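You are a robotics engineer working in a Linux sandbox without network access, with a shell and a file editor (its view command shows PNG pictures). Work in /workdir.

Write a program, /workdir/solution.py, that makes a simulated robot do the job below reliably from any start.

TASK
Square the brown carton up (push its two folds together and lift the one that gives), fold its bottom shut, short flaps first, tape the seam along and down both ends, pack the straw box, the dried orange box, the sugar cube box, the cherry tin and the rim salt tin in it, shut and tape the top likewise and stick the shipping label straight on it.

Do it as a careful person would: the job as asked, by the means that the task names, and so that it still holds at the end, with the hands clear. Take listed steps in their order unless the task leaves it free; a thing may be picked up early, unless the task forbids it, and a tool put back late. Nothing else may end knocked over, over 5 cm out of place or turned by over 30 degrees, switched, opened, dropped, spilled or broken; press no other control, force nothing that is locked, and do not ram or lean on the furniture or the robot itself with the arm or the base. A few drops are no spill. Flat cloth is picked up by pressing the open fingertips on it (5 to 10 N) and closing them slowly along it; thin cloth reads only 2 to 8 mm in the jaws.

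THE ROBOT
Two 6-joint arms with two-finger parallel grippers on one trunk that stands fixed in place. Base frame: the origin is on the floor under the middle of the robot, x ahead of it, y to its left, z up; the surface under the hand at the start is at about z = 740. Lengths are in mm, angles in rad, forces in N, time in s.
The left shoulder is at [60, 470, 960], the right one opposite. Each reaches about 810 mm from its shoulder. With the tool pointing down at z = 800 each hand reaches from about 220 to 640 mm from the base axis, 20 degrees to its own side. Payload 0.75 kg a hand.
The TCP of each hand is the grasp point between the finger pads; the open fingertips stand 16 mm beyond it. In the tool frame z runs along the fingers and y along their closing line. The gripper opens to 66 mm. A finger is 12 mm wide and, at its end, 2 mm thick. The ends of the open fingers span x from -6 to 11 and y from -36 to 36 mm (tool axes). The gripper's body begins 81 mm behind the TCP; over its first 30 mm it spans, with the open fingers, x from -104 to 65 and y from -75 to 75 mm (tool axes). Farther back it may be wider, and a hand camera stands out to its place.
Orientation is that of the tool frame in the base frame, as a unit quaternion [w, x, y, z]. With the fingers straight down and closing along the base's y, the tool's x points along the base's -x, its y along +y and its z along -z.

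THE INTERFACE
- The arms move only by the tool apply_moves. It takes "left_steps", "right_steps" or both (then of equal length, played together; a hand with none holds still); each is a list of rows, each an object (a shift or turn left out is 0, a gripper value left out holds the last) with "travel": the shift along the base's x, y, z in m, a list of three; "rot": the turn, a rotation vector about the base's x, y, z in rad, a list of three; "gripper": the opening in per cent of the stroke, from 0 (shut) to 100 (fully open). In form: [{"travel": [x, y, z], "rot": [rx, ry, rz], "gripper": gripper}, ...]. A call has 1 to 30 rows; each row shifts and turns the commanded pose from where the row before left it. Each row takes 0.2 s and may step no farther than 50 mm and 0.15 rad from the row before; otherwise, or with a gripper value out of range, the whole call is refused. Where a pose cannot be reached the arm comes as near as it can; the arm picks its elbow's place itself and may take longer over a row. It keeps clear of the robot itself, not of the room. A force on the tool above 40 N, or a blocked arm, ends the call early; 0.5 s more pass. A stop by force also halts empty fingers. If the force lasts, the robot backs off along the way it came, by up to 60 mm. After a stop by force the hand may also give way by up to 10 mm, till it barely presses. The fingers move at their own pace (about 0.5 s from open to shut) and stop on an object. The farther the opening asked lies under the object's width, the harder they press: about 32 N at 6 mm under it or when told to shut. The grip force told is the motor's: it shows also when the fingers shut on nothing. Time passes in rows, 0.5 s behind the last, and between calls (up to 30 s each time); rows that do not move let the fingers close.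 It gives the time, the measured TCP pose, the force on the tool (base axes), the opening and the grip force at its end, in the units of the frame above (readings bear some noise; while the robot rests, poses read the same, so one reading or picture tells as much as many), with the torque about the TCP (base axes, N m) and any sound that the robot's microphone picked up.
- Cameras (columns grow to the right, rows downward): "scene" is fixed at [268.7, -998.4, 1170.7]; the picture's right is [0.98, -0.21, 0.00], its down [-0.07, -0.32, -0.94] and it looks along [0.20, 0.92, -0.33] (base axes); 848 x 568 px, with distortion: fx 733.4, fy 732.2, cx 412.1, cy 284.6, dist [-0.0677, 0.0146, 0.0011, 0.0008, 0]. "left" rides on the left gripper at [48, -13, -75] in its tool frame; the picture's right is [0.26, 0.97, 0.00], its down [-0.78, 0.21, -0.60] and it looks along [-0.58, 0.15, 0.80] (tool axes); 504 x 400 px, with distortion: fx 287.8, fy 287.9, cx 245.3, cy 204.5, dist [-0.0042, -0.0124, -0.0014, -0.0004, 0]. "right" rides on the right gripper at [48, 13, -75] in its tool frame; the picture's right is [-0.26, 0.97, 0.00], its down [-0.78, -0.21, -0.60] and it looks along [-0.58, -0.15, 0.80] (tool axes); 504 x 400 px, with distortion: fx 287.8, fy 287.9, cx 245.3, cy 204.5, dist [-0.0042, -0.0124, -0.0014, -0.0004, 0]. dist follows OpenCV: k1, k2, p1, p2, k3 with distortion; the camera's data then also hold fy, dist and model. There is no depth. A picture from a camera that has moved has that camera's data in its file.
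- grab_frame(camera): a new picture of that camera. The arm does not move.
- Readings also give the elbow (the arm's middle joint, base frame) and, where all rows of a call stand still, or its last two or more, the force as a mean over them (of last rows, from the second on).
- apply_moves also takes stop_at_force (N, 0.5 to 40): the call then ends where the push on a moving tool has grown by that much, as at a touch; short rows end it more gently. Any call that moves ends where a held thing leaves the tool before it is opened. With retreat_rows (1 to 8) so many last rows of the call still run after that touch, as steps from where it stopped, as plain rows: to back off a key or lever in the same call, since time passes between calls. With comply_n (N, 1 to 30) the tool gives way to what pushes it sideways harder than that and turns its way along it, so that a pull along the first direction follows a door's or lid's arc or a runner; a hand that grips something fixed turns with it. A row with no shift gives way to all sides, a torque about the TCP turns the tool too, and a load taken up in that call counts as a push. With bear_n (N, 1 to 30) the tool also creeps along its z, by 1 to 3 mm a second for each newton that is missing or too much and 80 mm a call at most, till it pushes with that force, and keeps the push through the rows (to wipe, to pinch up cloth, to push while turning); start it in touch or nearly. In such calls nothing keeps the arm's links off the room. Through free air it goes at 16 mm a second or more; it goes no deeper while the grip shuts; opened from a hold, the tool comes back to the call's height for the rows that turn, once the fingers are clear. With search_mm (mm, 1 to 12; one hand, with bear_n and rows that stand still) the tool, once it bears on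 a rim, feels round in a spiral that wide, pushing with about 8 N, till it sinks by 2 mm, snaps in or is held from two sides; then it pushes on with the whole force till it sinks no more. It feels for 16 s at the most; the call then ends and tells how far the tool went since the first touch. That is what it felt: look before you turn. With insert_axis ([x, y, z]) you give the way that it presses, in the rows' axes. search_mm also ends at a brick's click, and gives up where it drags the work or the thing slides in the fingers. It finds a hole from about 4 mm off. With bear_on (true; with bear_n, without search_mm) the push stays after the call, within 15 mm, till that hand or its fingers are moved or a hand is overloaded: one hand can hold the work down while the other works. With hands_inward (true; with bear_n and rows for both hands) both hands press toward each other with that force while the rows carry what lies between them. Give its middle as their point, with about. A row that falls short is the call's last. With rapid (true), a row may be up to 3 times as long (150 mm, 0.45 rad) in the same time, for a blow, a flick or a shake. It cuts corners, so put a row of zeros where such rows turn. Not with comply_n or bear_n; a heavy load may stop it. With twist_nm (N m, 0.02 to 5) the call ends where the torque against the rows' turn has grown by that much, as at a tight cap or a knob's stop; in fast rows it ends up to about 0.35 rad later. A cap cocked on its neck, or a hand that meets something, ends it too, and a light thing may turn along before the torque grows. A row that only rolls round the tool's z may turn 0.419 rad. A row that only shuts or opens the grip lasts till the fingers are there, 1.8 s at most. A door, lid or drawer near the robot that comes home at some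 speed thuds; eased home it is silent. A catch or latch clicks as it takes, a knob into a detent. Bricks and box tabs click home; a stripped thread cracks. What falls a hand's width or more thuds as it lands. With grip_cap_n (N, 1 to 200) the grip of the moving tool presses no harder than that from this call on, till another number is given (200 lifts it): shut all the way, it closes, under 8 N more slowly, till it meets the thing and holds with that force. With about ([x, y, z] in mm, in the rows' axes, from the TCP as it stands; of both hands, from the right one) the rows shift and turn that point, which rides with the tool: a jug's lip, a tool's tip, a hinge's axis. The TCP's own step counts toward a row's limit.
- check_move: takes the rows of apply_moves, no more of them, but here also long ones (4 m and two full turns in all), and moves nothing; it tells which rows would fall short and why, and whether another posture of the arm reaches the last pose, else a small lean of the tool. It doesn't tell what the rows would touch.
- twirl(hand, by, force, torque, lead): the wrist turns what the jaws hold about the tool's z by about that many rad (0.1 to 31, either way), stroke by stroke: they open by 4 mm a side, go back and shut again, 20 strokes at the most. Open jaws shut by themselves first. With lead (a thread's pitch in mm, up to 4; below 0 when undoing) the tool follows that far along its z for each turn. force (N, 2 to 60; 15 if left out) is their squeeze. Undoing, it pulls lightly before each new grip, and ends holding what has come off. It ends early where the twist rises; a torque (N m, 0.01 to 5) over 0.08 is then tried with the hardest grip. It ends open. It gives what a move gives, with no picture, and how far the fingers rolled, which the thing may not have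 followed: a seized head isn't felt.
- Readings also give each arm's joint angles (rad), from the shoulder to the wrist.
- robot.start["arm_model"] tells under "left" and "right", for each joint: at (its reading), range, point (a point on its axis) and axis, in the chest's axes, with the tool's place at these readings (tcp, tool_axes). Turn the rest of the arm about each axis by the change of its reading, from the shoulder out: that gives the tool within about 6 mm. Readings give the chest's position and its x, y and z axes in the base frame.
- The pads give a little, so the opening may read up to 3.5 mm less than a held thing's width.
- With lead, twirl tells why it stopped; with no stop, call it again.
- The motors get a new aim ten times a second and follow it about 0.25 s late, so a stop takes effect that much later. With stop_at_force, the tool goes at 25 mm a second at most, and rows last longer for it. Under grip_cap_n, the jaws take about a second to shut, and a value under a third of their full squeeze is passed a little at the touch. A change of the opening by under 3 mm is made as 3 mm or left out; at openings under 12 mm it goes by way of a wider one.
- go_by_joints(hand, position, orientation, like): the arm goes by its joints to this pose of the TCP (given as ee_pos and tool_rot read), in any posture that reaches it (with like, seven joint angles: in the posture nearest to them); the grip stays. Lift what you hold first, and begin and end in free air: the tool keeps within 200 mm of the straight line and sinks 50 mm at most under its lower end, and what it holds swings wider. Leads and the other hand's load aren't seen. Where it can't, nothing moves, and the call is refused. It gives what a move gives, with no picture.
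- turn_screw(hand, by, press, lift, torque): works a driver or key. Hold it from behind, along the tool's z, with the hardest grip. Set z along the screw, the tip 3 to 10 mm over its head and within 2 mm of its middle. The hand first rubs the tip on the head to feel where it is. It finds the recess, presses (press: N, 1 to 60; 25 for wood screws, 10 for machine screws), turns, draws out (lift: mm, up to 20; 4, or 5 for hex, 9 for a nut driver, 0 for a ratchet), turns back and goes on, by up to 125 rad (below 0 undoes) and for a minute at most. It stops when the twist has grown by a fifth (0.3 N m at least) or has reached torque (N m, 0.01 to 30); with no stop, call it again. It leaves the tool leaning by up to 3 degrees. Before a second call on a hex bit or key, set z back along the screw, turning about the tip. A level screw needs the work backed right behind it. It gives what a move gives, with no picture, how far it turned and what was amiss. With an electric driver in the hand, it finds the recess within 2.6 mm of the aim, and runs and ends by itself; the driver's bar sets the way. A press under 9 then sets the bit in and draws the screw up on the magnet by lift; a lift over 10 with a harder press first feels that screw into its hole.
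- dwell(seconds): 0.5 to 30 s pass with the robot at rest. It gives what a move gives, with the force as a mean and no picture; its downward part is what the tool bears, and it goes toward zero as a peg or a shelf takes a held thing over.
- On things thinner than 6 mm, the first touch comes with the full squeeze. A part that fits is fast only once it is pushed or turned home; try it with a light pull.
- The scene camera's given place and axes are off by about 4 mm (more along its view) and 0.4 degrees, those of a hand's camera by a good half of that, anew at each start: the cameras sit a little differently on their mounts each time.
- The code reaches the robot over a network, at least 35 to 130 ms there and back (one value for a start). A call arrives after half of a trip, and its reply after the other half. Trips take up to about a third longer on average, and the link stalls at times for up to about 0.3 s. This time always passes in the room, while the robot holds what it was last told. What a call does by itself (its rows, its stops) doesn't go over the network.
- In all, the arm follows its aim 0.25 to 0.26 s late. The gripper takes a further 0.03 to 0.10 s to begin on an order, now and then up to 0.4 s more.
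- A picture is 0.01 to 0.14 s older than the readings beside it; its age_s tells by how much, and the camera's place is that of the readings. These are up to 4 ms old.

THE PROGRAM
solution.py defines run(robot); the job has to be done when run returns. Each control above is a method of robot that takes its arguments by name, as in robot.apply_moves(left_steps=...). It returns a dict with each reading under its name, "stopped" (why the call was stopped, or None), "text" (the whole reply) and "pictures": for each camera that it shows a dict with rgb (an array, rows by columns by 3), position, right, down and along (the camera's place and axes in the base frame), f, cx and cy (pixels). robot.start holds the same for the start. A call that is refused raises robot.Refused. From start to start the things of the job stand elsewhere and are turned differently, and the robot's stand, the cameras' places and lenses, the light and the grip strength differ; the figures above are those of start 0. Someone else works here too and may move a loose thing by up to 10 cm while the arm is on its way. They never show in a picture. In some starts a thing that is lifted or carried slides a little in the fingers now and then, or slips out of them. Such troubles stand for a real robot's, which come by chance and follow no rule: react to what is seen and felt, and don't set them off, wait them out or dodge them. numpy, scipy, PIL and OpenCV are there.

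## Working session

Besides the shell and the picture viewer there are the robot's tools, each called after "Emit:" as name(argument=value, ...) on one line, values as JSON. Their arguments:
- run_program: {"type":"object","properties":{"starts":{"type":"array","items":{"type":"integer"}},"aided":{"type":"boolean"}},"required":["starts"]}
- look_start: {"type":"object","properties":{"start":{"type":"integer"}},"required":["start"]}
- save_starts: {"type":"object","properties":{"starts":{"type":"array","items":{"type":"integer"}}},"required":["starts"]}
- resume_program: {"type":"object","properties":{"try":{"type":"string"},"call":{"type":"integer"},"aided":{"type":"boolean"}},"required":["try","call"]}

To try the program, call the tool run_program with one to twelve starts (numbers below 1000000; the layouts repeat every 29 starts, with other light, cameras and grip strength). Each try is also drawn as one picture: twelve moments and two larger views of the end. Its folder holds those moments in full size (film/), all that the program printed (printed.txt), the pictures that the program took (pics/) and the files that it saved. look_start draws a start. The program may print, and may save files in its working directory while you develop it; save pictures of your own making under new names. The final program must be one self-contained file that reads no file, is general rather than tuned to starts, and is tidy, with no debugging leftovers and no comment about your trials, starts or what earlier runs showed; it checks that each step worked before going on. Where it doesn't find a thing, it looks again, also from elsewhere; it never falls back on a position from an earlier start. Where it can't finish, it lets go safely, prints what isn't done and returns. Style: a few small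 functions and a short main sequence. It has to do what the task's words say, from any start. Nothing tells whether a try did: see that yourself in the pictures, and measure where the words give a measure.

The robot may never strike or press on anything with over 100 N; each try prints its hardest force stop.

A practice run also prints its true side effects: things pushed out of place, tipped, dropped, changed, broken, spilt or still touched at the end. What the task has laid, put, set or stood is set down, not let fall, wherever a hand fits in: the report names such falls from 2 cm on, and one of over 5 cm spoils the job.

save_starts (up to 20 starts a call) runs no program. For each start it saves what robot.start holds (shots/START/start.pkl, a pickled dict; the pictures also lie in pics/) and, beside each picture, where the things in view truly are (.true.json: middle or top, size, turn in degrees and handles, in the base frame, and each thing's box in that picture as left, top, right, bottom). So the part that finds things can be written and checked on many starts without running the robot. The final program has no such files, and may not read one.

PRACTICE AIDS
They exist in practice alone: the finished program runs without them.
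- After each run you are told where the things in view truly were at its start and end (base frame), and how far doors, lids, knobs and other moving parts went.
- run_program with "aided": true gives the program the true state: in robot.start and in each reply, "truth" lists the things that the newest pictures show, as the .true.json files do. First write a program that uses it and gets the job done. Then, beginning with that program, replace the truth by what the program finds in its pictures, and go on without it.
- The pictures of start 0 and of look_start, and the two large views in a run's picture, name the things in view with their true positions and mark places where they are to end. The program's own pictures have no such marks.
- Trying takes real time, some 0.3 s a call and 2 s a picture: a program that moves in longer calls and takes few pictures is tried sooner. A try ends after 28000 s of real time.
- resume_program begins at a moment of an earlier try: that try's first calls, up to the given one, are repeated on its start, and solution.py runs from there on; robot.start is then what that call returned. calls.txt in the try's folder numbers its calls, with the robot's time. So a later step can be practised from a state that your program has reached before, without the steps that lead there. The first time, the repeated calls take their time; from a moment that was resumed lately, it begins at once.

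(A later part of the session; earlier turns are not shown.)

```bash
cd /workdir && ls && cat core.py
```

```text
__pycache__
cal1.py
cal2.py
cal3.py
cal4.py
cal5.py
cal6.py
cal_006_start0.pkl
cal_006_start3.pkl
cols.py
comp.py
core.py
dev.py
ex.py
fake.py
ff.py
fing.py
g1.py
g2.py
gun.py
lay.py
lib.py
mont.py
pics
runs
sheet.py
shots
solution.py
sq2.py
start0
steps.py
t1.py
t2.py
t3.py
v
vis.py
import cv2
import numpy as np
from scipy.ndimage import map_coordinates
from scipy.optimize import least_squares
from scipy.spatial.transform import Rotation

X, Y, Z = np.eye(3)
TABLE = 740.0


class Failed(Exception):
    """A step that could not be done."""


# ---------------------------------------------------------------- geometry

def vec(*values):
    return np.array(values, float)


def unit(v):
    return np.asarray(v, float) / np.linalg.norm(v)


def rot(vector):
    return cv2.Rodrigues(np.asarray(vector, float))[0]


def turn(axis, degrees):
    return rot(unit(axis) * np.radians(degrees))


def rotvec(matrix):
    return Rotation.from_matrix(matrix).as_rotvec()


def cos(degrees):
    return np.cos(np.radians(degrees))


def sin(degrees):
    return np.sin(np.radians(degrees))


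def pose(position=(0, 0, 0), axes=np.eye(3)):
    m = np.eye(4)
    m[:3, :3], m[:3, 3] = axes, position
    return m


def inverse(m):
    return pose(-m[:3, :3].T @ m[:3, 3], m[:3, :3].T)


def apply(m, points):
    return np.asarray(points, float) @ m[:3, :3].T + m[:3, 3]


def shifted(m, by):
    return pose(m[:3, 3] + by, m[:3, :3])


def axes_from(z, x=None, y=None):
    """Axes with the given z and with x (or y) as near as may be to the one given."""
    z = unit(z)
    y = unit(np.cross(z, x)) if x is not None else unit(y - z * (z @ y))
    return np.column_stack([np.cross(y, z), y, z])


def between(a, b, t):
    return pose(a[:3, 3] + (b[:3, 3] - a[:3, 3]) * t, rot(rotvec(b[:3, :3] @ a[:3, :3].T) * t) @ a[:3, :3])


def gap(a, b):
    """Distance (mm) and angle (rad) between two poses."""
    return np.linalg.norm(a[:3, 3] - b[:3, 3]), np.linalg.norm(rotvec(b[:3, :3] @ a[:3, :3].T))


# ---------------------------------------------------------------- the arms

UPPER_ARM, FOREARM, HAND, CRANK = 305.94, 300.0, 199.7, 0.1974
LOW = vec(-3.054, -1.815, 0.035, -3.054, -1.833, -3.054)
HIGH = vec(3.054, 1.222, 3.107, 3.054, 2.199, 3.054)
SOFTNESS = vec(0.33, 0.33, 0.25, 0.7, 0.4, 3.0)     # of the joints, in degrees per N m
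STROKE = 66.0


class Arm:
    """Kinematics of one arm, the errors of its readings and what it was last told."""

    def __init__(self, name, side):
        self.name, self.side = name, side
        self.shoulder = vec(60, 470 * side, 960)
        self.camera = pose((48, -13 * side, -75), axes_from((-0.577, 0.154 * side, 0.802), x=(0.257 * side, 0.966, 0)))
        self.offset = np.zeros(6)       # true joint angles less the read ones
        self.mount = np.zeros(6)        # the camera's true place on the hand less the given one
        self.tip = np.zeros(3)          # the fingers' true place on the hand less the given one
        self.bias = np.zeros(6)         # learned part of how far the joints trail everywhere
        self.trim = np.zeros(6)         # and in the present posture
        self.slack = np.zeros(6)        # which way each joint last moved, -1 to 1
        self.load = np.zeros(3)         # the force that the tool is to exert
        self.adrift = False             # whether its command is known only roughly
        self.read = self.q = self.aim = None

    def chain(self, q):
        """Tool pose, and a point on and the direction of each joint's axis."""
        base = rot(-self.side * q[0] * Z)
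        elbow = self.shoulder + base @ rot(Y * (q[1] + CRANK)) @ Z * UPPER_ARM
        fore = base @ rot(Y * (q[1] + q[2]))
        wrist = elbow + fore[:, 2] * FOREARM
        rolled = fore @ rot(-self.side * q[3] * Z)
        tool = rolled @ rot(Y * q[4]) @ rot(-self.side * q[5] * Z)
        points = np.array([self.shoulder, self.shoulder, elbow, wrist, wrist, wrist])
        axes = np.array([-self.side * Z, base[:, 1], base[:, 1],
                         -self.side * fore[:, 2], rolled[:, 1], -self.side * tool[:, 2]])
        return pose(wrist + tool[:, 2] * HAND, tool), points, axes

    def nominal(self, q):
        return self.chain(q)[0]

    def forward(self, q):
        return self.nominal(q) @ pose(self.tip)

    def solutions(self, tool, margin=0.08):
        """The elbow-up joint angles that give this tool pose, within the joints' ranges."""
        w = apply(tool, -self.tip - Z * HAND) - self.shoulder
        d = np.linalg.norm(w)
        if not 120 < d < UPPER_ARM + FOREARM - 3:
            return []
        heading, slope = np.arctan2(w[1], w[0]), np.arctan2(np.hypot(w[0], w[1]), w[2])
        upper = slope - np.arccos((UPPER_ARM ** 2 + d * d - FOREARM ** 2) / (2 * UPPER_ARM * d)) - CRANK
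        fore = slope + np.arccos((FOREARM ** 2 + d * d - UPPER_ARM ** 2) / (2 * FOREARM * d))
        m = (rot(heading * Z) @ rot(fore * Y)).T @ tool[:3, :3]
        found = []
        for s in (1, -1):
            q = vec(-self.side * heading, upper, fore - upper, -self.side * np.arctan2(s * m[1, 2], s * m[0, 2]),
                    s * np.arccos(np.clip(m[2, 2], -1, 1)), -self.side * np.arctan2(s * m[2, 1], -s * m[2, 0]))
            if (q - self.offset > LOW + margin).all() and (q - self.offset < HIGH - margin).all():
                found.append(q)
        return found

    def solve(self, tool, near):
        found = self.solutions(tool)
        if not found:
            raise Failed(f"the {self.name} arm cannot reach {np.round(tool[:3, 3])}")
        return min(found, key=lambda q: np.abs(q - near).sum())

    def weight_torques(self, q):
        """Torque (N m) of the arm's own weight about the shoulder and the elbow."""
        tool, (shoulder, _, elbow, wrist, _, _), axes = self.chain(q)
        ahead = np.cross(axes[1], Z) * 9.81e-3
        hand, fore = wrist + tool[:3, 2] * 75, (elbow + wrist) / 2
        return (ahead @ (0.56 * (elbow - shoulder) + 0.75 * (fore - shoulder) + hand - shoulder),
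                ahead @ (0.75 * (fore - elbow) + hand - elbow))

    def true_joints(self, read):
        return read + self.offset + vec(0, np.radians(0.025) * (self.weight_torques(read)[0] - 6), 0, 0, 0, 0)

    def aim_for(self, q, slack):
        """The pose to command so that, after sag, friction and load, the joints truly stand at q."""
        shoulder, elbow = self.weight_torques(q)
        tool, points, axes = self.chain(q)
        wrist = axes @ np.cross(Z, tool[:3, 2])
        sag = vec(0, -0.18 * shoulder, -0.08 * elbow, -0.55 * wrist[3], -0.35 * wrist[4], 0)
        friction = vec(0.2, 0.44 + 0.08 * abs(shoulder), 0.45, 0.17, 0.21, 0.24)
        strain = SOFTNESS * (np.cross(axes, tool[:3, 3] - points) @ self.load) / 1000
        lead = np.radians(sag + friction * slack + strain) + self.bias + self.trim
        return self.nominal(2 * q - self.true_joints(q) + lead)

    @property
    def goal(self):
        """Where the tool is meant to be."""
        return self.forward(self.q)

    @property
    def tool(self):
        """Where the tool truly is."""
        return self.forward(self.true_joints(self.read))


class Rig:
    """Both arms and the cameras, in true coordinates."""

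    def __init__(self, robot):
        self.robot = robot
        self.left, self.right = self.arms = Arm("left", 1), Arm("right", -1)
        self.tones = {}
        self.take(robot.start)
        for arm in self.arms:
            self.jump(arm, parked(arm))

    def take(self, reply):
        if "left_ee_pos" in reply:
            self.reply = reply
            for arm in self.arms:
                arm.read = np.delete(reply[arm.name + "_joint angles"], 2).astype(float)
        return reply

    def call(self, control, **arguments):
        return self.take(getattr(self.robot, control)(**arguments))

    def jump(self, arm, q):
        """Go far by the robot's own planner, which also makes its command known."""
        arm.q, arm.slack, arm.trim = q, np.sign(q - arm.read), np.zeros(6)
        arm.aim, arm.adrift = arm.aim_for(q, arm.slack), False
        self.call("go_by_joints", hand=arm.name, position=arm.aim[:3, 3].tolist(), like=np.insert(q, 2, 0).tolist(),
                  orientation=np.roll(Rotation.from_matrix(arm.aim[:3, :3]).as_quat(), 1).tolist())

    def resync(self, arm):
        arm.q, arm.slack, arm.trim, arm.load = arm.true_joints(arm.read), np.zeros(6), np.zeros(6), np.zeros(3)
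        arm.aim, arm.adrift = arm.aim_for(arm.q, arm.slack), True

    def width(self, arm):
        return self.reply[arm.name + "_grip_width"]

    def force(self, arm):
        return np.array(self.reply[arm.name + "_force"], float)

    def look(self, arm=None):
        """A new picture from a hand's camera, or from the scene's."""
        name = arm.name if arm else "scene"
        view = View(self.call("grab_frame", camera=name)["pictures"][name], arm)
        self.tones.setdefault(name, view.balance(self.tones.get(name)))
        return view

    def play(self, tracks, grips=None, loads=None, **options):
        """Run through lists of joint angles, one row each, easing into the loads. True unless it was stopped."""
        count = max(len(track) for track in tracks.values())
        for first in range(0, count, 30):
            steps = {}
            for arm, track in tracks.items():
                rows = steps[arm.name + "_steps"] = []
                for i in range(first, min(first + 30, count)):
                    q = track[min(i, len(track) - 1)]
                    arm.slack = np.clip(arm.slack + (q - arm.q) / 0.004, -1, 1)
                    arm.trim = arm.trim * np.exp(-np.abs(q - arm.q) / 0.1)
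                    if loads and arm in loads:
                        arm.load = arm.load + (loads[arm] - arm.load) / (count - i)
                    aim = arm.aim_for(q, arm.slack)
                    distance, angle = gap(arm.aim, aim)
                    aim = between(arm.aim, aim, min(1, 49.5 / max(distance, 1), 0.149 / max(angle, 0.01)))
                    rows.append({"travel": ((aim[:3, 3] - arm.aim[:3, 3]) / 1000).tolist(),
                                 "rot": rotvec(aim[:3, :3] @ arm.aim[:3, :3].T).tolist()})
                    if grips and arm in grips:
                        rows[-1]["gripper"] = float(np.clip(100 * grips[arm] / STROKE, 0, 100))
                    arm.q, arm.aim = q, aim
            reply = self.call("apply_moves", **steps, **options)
            if reply["stopped"] or "out of reach" in reply["text"]:
                for arm in tracks:
                    self.resync(arm)
                return False
        return True

    def move(self, ways, speed=120, grips=None, **options):
        """Move the tools in straight lines through their lists of poses, in step with each other."""
        tracks = {arm: [arm.q] for arm in ways}
        for poses in zip(*ways.values()):
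            starts = [arm.forward(tracks[arm][-1]) for arm in ways]
            longest = max(max(d, 330 * a) for d, a in map(gap, starts, poses))
            count = max(1, int(np.ceil(longest / (0.2 * speed))))
            for arm, start, end in zip(ways, starts, poses):
                for i in range(count):
                    tracks[arm].append(arm.solve(between(start, end, (i + 1) / count), tracks[arm][-1]))
        return self.play({arm: track[1:] for arm, track in tracks.items()}, grips, **options)

    def go(self, arm, *poses, grip=None, **options):
        return self.move({arm: poses}, grips=None if grip is None else {arm: grip}, **options)

    def swing(self, targets, grips=None, speed=190):
        """Move to the given joint angles through joint space."""
        tracks = {}
        for arm, q in targets.items():
            if arm.adrift or q[4] * arm.q[4] < 0.03:
                self.jump(arm, q)
            fine = [arm.forward(arm.q + (q - arm.q) * t) for t in np.linspace(0, 1, 13)]
            longest = 12 * max(max(d, 330 * a) for d, a in map(gap, fine, fine[1:]))
            count = int(max(longest, 200 * np.abs(q - arm.q).max()) / (0.2 * speed)) + 1
            tracks[arm] = [arm.q + (q - arm.q) * (i + 1) / count for i in range(count)]
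        return self.play(tracks, grips)

    def grip(self, arm, width, **options):
        return self.play({arm: [arm.q]}, {arm: width}, **options)

    def bear(self, loads, rows=4):
        """Where the tools stand, come to exert these forces."""
        return self.play({arm: [arm.q] * rows for arm in loads}, loads=loads)

    def settle(self, *arms, within=1.2):
        """In free air, take out what the joints still trail."""
        for _ in range(3):
            late = [arm for arm in arms if gap(arm.tool, arm.goal)[0] > within]
            if not late:
                return
            for arm in late:
                error = arm.q - arm.true_joints(arm.read)
                off = np.abs(error) > 0.0015
                arm.bias = arm.bias + 0.1 * error
                arm.trim = arm.trim + off * np.where(error * arm.slack > 0, 0.8, 0.4) * error
                arm.slack = np.where(off, np.sign(error), arm.slack)
            self.play({arm: [arm.q] for arm in late})


# ---------------------------------------------------------------- pictures

CARD_WARMTH = 0.35      # log(red / blue) of the carton, above the table's


class View:
    """A picture, with the true place of the camera that took it."""

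    def __init__(self, picture, arm=None):
        self.rgb, self.arm = picture["rgb"], arm
        self.matrix = np.array([[picture["f"], 0, picture["cx"]], [0, picture["fy"], picture["cy"]], [0, 0, 1]])
        self.dist = np.array(picture["dist"], float)
        self.pose = pose(picture["position"], axes_from(picture["along"], x=picture["right"]))
        if arm:
            self.read = arm.read
            self.on_hand = inverse(arm.nominal(arm.read)) @ self.pose
            self.place()
        smooth = cv2.GaussianBlur(self.rgb.astype(np.float32), (0, 0), 0.7) + 4
        red, green, blue = np.log(smooth).transpose(2, 0, 1)
        self.warm, self.green, self.bright = red - blue, green - (red + blue) / 2, smooth.max(2)

    def place(self):
        """Work out a hand camera's true pose from what is known of its arm's errors."""
        arm = self.arm
        self.mounted = pose(self.on_hand[:3, 3] + arm.mount[:3], rot(arm.mount[3:]) @ self.on_hand[:3, :3])
        self.tool = arm.forward(arm.true_joints(self.read))
        self.pose = self.tool @ self.mounted

    def balance(self, tone=None):
        """Make the colours relative to the table's; without a guess at its tone, find it beside the carton's."""
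        grid = np.stack(np.meshgrid(np.arange(280, 660, 5.0), np.arange(-480, 520, 5.0), [TABLE]), -1).reshape(-1, 3)
        warm, green, bright = (self.sample(image, grid) for image in (self.warm, self.green, self.bright))
        lit = (bright > 60) & (np.abs(green) < 0.13)
        if tone is None:
            levels = np.arange(-0.2, 1.0, 0.01)
            table, card = ((np.abs(warm[lit, None] - levels - d) < 0.05).sum(0) for d in (0, CARD_WARMTH))
            tone = vec(levels[np.argmax(table * (card + 0.1 * lit.sum()))], 0.02)
        table = lit & (np.abs(warm - tone[0]) < 0.09)
        if table.sum() > 150:
            tone = vec(np.median(warm[table]), np.median(green[table]))
        self.warm, self.green = self.warm - tone[0], self.green - tone[1]
        return tone

    def cardboard(self):
        """How much each pixel looks like the carton, and how much like the table."""
        plain = ramp(np.abs(self.green - 0.01), 0.17, 0.1)
        warm = ramp(self.warm, 0.02, CARD_WARMTH - 0.02)
        return (warm * plain * ramp(self.warm, 0.72, 0.58) * ramp(self.bright, 28, 42),
                (1 - warm) * ramp(self.bright, 45, 60))

    def project(self, points, camera=None):
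        camera = self.pose if camera is None else camera
        c = (np.asarray(points, float) - camera[:3, 3]) @ camera[:3, :3]
        depth = np.maximum(c[..., 2], 5)
        x, y = c[..., 0] / depth, c[..., 1] / depth
        k1, k2, p1, p2, k3 = self.dist
        r2 = np.minimum(x * x + y * y, 1.6)
        scale = 1 + r2 * (k1 + r2 * (k2 + r2 * k3))
        u = x * scale + 2 * p1 * x * y + p2 * (r2 + 2 * x * x)
        v = y * scale + p1 * (r2 + 2 * y * y) + 2 * p2 * x * y
        return np.stack([u, v], -1) * self.matrix[[0, 1], [0, 1]] + self.matrix[:2, 2]

    def sample(self, image, points, outside=0):
        uv = self.project(points)
        return map_coordinates(image, [uv[..., 1], uv[..., 0]], order=1, cval=outside)

    def on_level(self, pixels, z):
        flat = cv2.undistortPoints(np.asarray(pixels, float).reshape(-1, 1, 2), self.matrix, self.dist).reshape(-1, 2)
        rays = np.c_[flat, np.ones(len(flat))] @ self.pose[:3, :3].T
        return self.pose[:3, 3] + rays * ((z - self.pose[2, 3]) / rays[:, 2:])


# ---------------------------------------------------------------- fitting shapes to pictures

CUBE = np.array([[i, j, k] for i in (-0.5, 0.5) for j in (-0.5, 0.5) for k in (-0.5, 0.5)])


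def block(centre, size, axes=np.eye(3)):
    return np.asarray(centre, float) + (CUBE * size) @ axes.T


def ramp(image, low, high):
    return np.clip((image - low) / (high - low), 0, 1)


def hulls(view, parts, camera=None):
    """The picture of convex parts: their corners' pixels, the order round each, and the mask of all."""
    pixels = view.project(parts, camera)
    rings = [cv2.convexHull(p.astype(np.float32), returnPoints=False)[:, 0] for p in pixels]
    mask = np.zeros(view.bright.shape, np.uint8)
    for p, ring in zip(pixels, rings):
        cv2.fillConvexPoly(mask, np.round(p[ring] * 8).astype(np.int32), 1, shift=3)
    return pixels, rings, cv2.morphologyEx(mask, cv2.MORPH_CLOSE, np.ones((5, 5), np.uint8))


def spots(parts, marks):
    """Points on edges, each given as part, corner, next corner and share of the way."""
    part, first, second = marks[:, :3].astype(int).T
    return parts[part, first] * (1 - marks[:, 3:]) + parts[part, second] * marks[:, 3:]


def outline(view, parts, camera=None, spacing=6):
    """Marks along the parts' common outline, with their pixels and outward normals."""
    pixels, rings, mask = hulls(view, parts, camera)
    marks, normals = [(0, 0, 0, 0)], [(0, 0)]
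    for part, (p, ring) in enumerate(zip(pixels, rings)):
        for i, j in zip(ring, np.roll(ring, -1)):
            edge = p[j] - p[i]
            length = np.linalg.norm(edge)
            if 0.5 * spacing < length < 2000:
                normal = vec(edge[1], -edge[0]) / length
                count = max(1, int(length / spacing))
                marks += [(part, i, j, (k + 0.5) / count) for k in range(count)]
                normals += [normal * np.sign(normal @ (p[i] - p.mean(0)))] * count
    marks, normals = np.array(marks, float)[1:], np.array(normals, float)[1:]
    at = view.project(spots(parts, marks), camera)
    beyond = at + 2 * normals
    keep = map_coordinates(mask, [beyond[:, 1], beyond[:, 0]], order=0, cval=1) == 0
    return marks[keep], at[keep], normals[keep]


def find_steps(inside, outside, at, normals, reach):
    """Along each normal, the pixel where 'inside' gives way to 'outside', and whether there is one."""
    along = np.arange(-reach - 3, reach + 3.1, 0.5)
    line = at[:, None] + normals[:, None] * along[None, :, None]
    ins, outs = (map_coordinates(image, [line[..., 1], line[..., 0]], order=1) for image in (inside, outside))
    ins, outs = (np.lib.stride_tricks.sliding_window_view(a, 13, axis=1) for a in (ins, outs))
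    score = ins[..., :5].mean(2) * outs[..., 8:].mean(2)
    best = np.argmax(score * (1 - 0.2 * np.abs(along[6:-6]) / reach), 1)
    rows = np.arange(len(at))
    share = ins[rows, best] / (ins[rows, best] + outs[rows, best] + 1e-3)
    return score[rows, best] > 0.5, at + normals * (along[best + 6] + (share.sum(1) - 6.5) / 2)[:, None]


def fit(views, build, start, sigma, reaches, colours, spacing=6):
    """Adjust the numbers of a shape, build(numbers), until its outline lies on the pictures' edges.

    Returns the numbers and the share of the outline's visible marks that found their edge."""
    numbers, images = np.array(start, float), [colours(view) for view in views]
    for reach in reaches:
        parts, matches, seen = build(numbers), [], 0
        for view, (inside, outside) in zip(views, images):
            marks, at, normals = outline(view, parts, spacing=spacing)
            if len(marks):
                found, edge = find_steps(inside, outside, at, normals, reach)
                matches.append((view, marks[found], edge[found], normals[found]))
                seen += (map_coordinates(inside + outside, [at[:, 1], at[:, 0]], order=0) > 0.5).sum()

        def misses(x):
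            shape = build(x)
            return np.concatenate([((view.project(spots(shape, marks)) - edge) * normals).sum(1)
                                   for view, marks, edge, normals in matches] + [(x - start) / sigma])

        numbers = least_squares(misses, numbers, loss="soft_l1", f_scale=max(0.5, reach / 8),
                                x_scale=sigma, max_nfev=8).x
    return numbers, (np.abs(misses(numbers)[:-len(numbers)]) < 1.5).sum() / max(seen, 25)


# ---------------------------------------------------------------- the carton's shape

LENGTH, WIDTH, BOARD, FLAP = 240.0, 170.0, 3.6, 86.0
HINGE_HEIGHTS = 51.0, 47.0      # of the long and the short flaps, from the walls' middle


def carton_parts(square, bottom=(0, 0, 0, 0), top=(0, 0, 0, 0)):
    """Walls and flaps round the carton's middle: x along it, y across it, z to its top.

    square is the angle at the folds; the flaps' angles go front, right, back, left, and 90 is shut."""
    across = vec(-cos(square), sin(square), 0) * WIDTH / 2
    corners = [X * LENGTH / 2 - across, -X * LENGTH / 2 - across, -X * LENGTH / 2 + across, X * LENGTH / 2 + across]
    parts = []
    for i in range(4):
        first, second = corners[i], corners[(i + 1) % 4]
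        span, along, height = np.linalg.norm(second - first), unit(second - first), HINGE_HEIGHTS[i % 2]
        inward = vec(along[1], -along[0], 0)
        middle = (first + second - inward * BOARD) / 2
        parts.append(block(middle, (span, BOARD, 2 * height), np.column_stack([along, inward, Z])))
        for end, angle in ((-Z, bottom[i]), (Z, top[i])):
            out, face = end * cos(angle) + inward * sin(angle), inward * cos(angle) - end * sin(angle)
            parts.append(block(middle + end * height + out * FLAP / 2, (span - 4, BOARD, FLAP),
                               np.column_stack([along, face, out])))
    return np.array(parts)


def on_table(x, y, heading, z=0):
    return pose((x, y, TABLE + z), turn(Z, heading))


LYING = np.column_stack([Y, Z, X])      # the carton on its front wall, its top away from the robot
FLAT = apply(pose(Z * (BOARD + WIDTH / 2 * sin(2)), LYING), carton_parts(2))
FINGERTIPS = np.array([[(x, side * (STROKE / 2 + y), z)
                        for z, xs, ys in ((16, (-1.2, 8.6), (0, 1.5)), (-6, (-7, 12.9), (1, 11.7)))
                        for x in xs for y in ys] for side in (1, -1)])


# ---------------------------------------------------------------- finding the flat carton, and calibrating on it

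def find_flat_carton(views):
    """x, y and heading of the rectangle that holds the most cardboard, with the least round it."""
    xs, ys = np.arange(60, 900, 5.0), np.arange(-520, 560, 5.0)
    grid = np.stack([*np.meshgrid(xs, ys, indexing="ij"), np.full((len(xs), len(ys)), TABLE + 10)], -1)
    evidence = np.clip(sum(view.sample(np.subtract(*view.cardboard()), grid) for view in views), -1, 1)
    patch = np.stack([*np.meshgrid(*[np.arange(-280, 281, 5.0)] * 2, indexing="ij"), np.zeros((113, 113))], -1)
    best = (0, None)
    for heading in range(-45, 46, 3):
        local = np.abs(patch @ turn(Z, heading))
        beyond = np.maximum(local[..., 0] - HINGE_HEIGHTS[0] - FLAP, local[..., 1] - (LENGTH + WIDTH) / 2)
        kernel = (beyond < 0) - 1.0 * ((beyond >= 0) & (beyond < 30))
        score = cv2.filter2D(evidence, -1, kernel / (beyond < 0).sum(), borderType=cv2.BORDER_CONSTANT)
        i, j = np.unravel_index(score.argmax(), score.shape)
        best = max(best, (score[i, j], (xs[i], ys[j], heading)), key=lambda entry: entry[0])
    return np.array(best[1]) if best[0] > 0.6 else None


def fit_fingers(arm, views):
    """Find the camera's place on the hand from where the open fingertips show."""
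    for reach in (18, 8, 4, 3):
        matches = []
        for view in views:
            view.place()
            marks, at, normals = outline(view, FINGERTIPS, view.mounted, spacing=4)
            light = ramp(view.bright / np.percentile(view.bright[:150], 70), 0.35, 0.8)
            found, edge = find_steps(1 - light, light, at, normals, reach)
            found &= spots(FINGERTIPS, marks)[:, 2] > -4
            matches.append((view, spots(FINGERTIPS, marks[found]), edge[found], normals[found]))

        def misses(x):
            return np.concatenate([((view.project(points, shifted(view.mounted, x - arm.mount[:3])) - edge) * normals)
                                   .sum(1) for view, points, edge, normals in matches] + [x / 2.5])

        arm.mount[:3] = least_squares(misses, arm.mount[:3], loss="soft_l1", f_scale=0.5).x


def fit_arms(arms, views, place):
    """Find the errors of the arms' readings, and the flat carton's place, from pictures of it."""
    spread = np.r_[np.radians([1, 0.7, 0.7, 2, 2, 2, 0.25, 0.25, 0.25]), 1.5, 1.5, 1.5]
    sigma, start = np.r_[100, 100, 20, spread, spread], np.r_[place, np.zeros(24)]
    numbers, images = start, [view.cardboard() for view in views]

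    def adopt(x):
        for arm, errors in zip(arms, x[3:].reshape(2, -1)):
            arm.offset, arm.mount[3:], arm.tip = np.split(errors, (6, 9))
        for view in views:
            view.place()
        return apply(on_table(*x[:3]), FLAT)

    for reach in (36, 24, 12, 6, 3, 3):
        parts, matches = adopt(numbers), []
        for view, (inside, outside) in zip(views, images):
            marks, at, normals = outline(view, parts, spacing=9)
            found, edge = find_steps(inside, outside, at, normals, reach)
            matches.append((view, marks[found], edge[found], normals[found]))

        def misses(x):
            shape = adopt(x)
            return np.concatenate([((view.project(spots(shape, marks)) - edge) * normals).sum(1)
                                   for view, marks, edge, normals in matches] + [2 * (x - start) / sigma])

        numbers = least_squares(misses, numbers, loss="soft_l1", f_scale=max(0.5, reach / 8),
                                x_scale=sigma, max_nfev=5).x
    left = np.abs(misses(numbers)[:-len(numbers)])
    return numbers[:3], (left < 1.5).sum() / len(views)


DOWN = turn(Y, 180)


def viewpoint(arm, eye, target, down):
    """The tool pose that puts the camera at eye, with target above the picture's middle."""
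    axes = axes_from(np.subtract(target, eye), y=np.asarray(down, float)) @ turn(X, -10)
    return pose(eye, axes) @ inverse(arm.camera)


def parked(arm):
    return arm.solve(pose((290, 440 * arm.side, 1100), turn(Z, -20 * arm.side) @ DOWN), vec(0, 0, 1.5, 0, 1.5, 0))


def park(rig, *arms):
    rig.swing({arm: parked(arm) for arm in arms}, {arm: STROKE for arm in arms})


def varied_postures(arm, target, count):
    """Joint angles that show the target to the arm's camera and differ as much as may be."""
    chance, found = np.random.default_rng(0), []
    for _ in range(1500):
        eye = chance.uniform((220, -60, 1040), (480, 430, 1260)) * (1, arm.side, 1)
        tool = viewpoint(arm, eye, target, turn(Z, chance.uniform(-180, 180)) @ X)
        if tool[2, 3] > 980 and tool[0, 3] < 500 and tool[2, 2] < -0.3:
            found += [q for q in arm.solutions(tool, 0.35) if q[4] > 0.35 and abs(q[3]) < 1.5 and abs(q[5]) < 2]
    found, chosen = np.array(found), [parked(arm)]
    for _ in range(count):
        apart = np.linalg.norm((found[:, None] - np.array(chosen)) * (3, 3, 2, 1, 1, 0.7), axis=2).min(1)
        chosen.append(found[apart.argmax()])
    return sorted(chosen[1:], key=lambda q: q[5])


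def survey(rig):
    """Find the flat carton and calibrate both arms on it. Returns its x, y and heading, and the pictures."""
    views, place = [], None
    for across in (0, 150, -150):
        for arm in rig.arms:
            tool = viewpoint(arm, (330, 170 * arm.side + across, 1230), (440, across, TABLE), X)
            for q in arm.solutions(tool)[:1]:
                rig.swing({arm: q})
                views.append(rig.look(arm))
                park(rig, arm)
        place = find_flat_carton(views)
        if place is not None:
            break
    else:
        raise Failed("the flat carton was not found")
    for arm in rig.arms:
        for q in varied_postures(arm, vec(*place[:2], TABLE), 8):
            rig.swing({arm: q})
            views.append(rig.look(arm))
        park(rig, arm)
        fit_fingers(arm, [view for view in views if view.arm is arm])
    place, matched = fit_arms(rig.arms, views, place)
    if matched < 35:
        raise Failed("the arms could not be calibrated on the carton")
    for arm in rig.arms:
        arm.q = arm.true_joints(arm.q)
    return place, views
```

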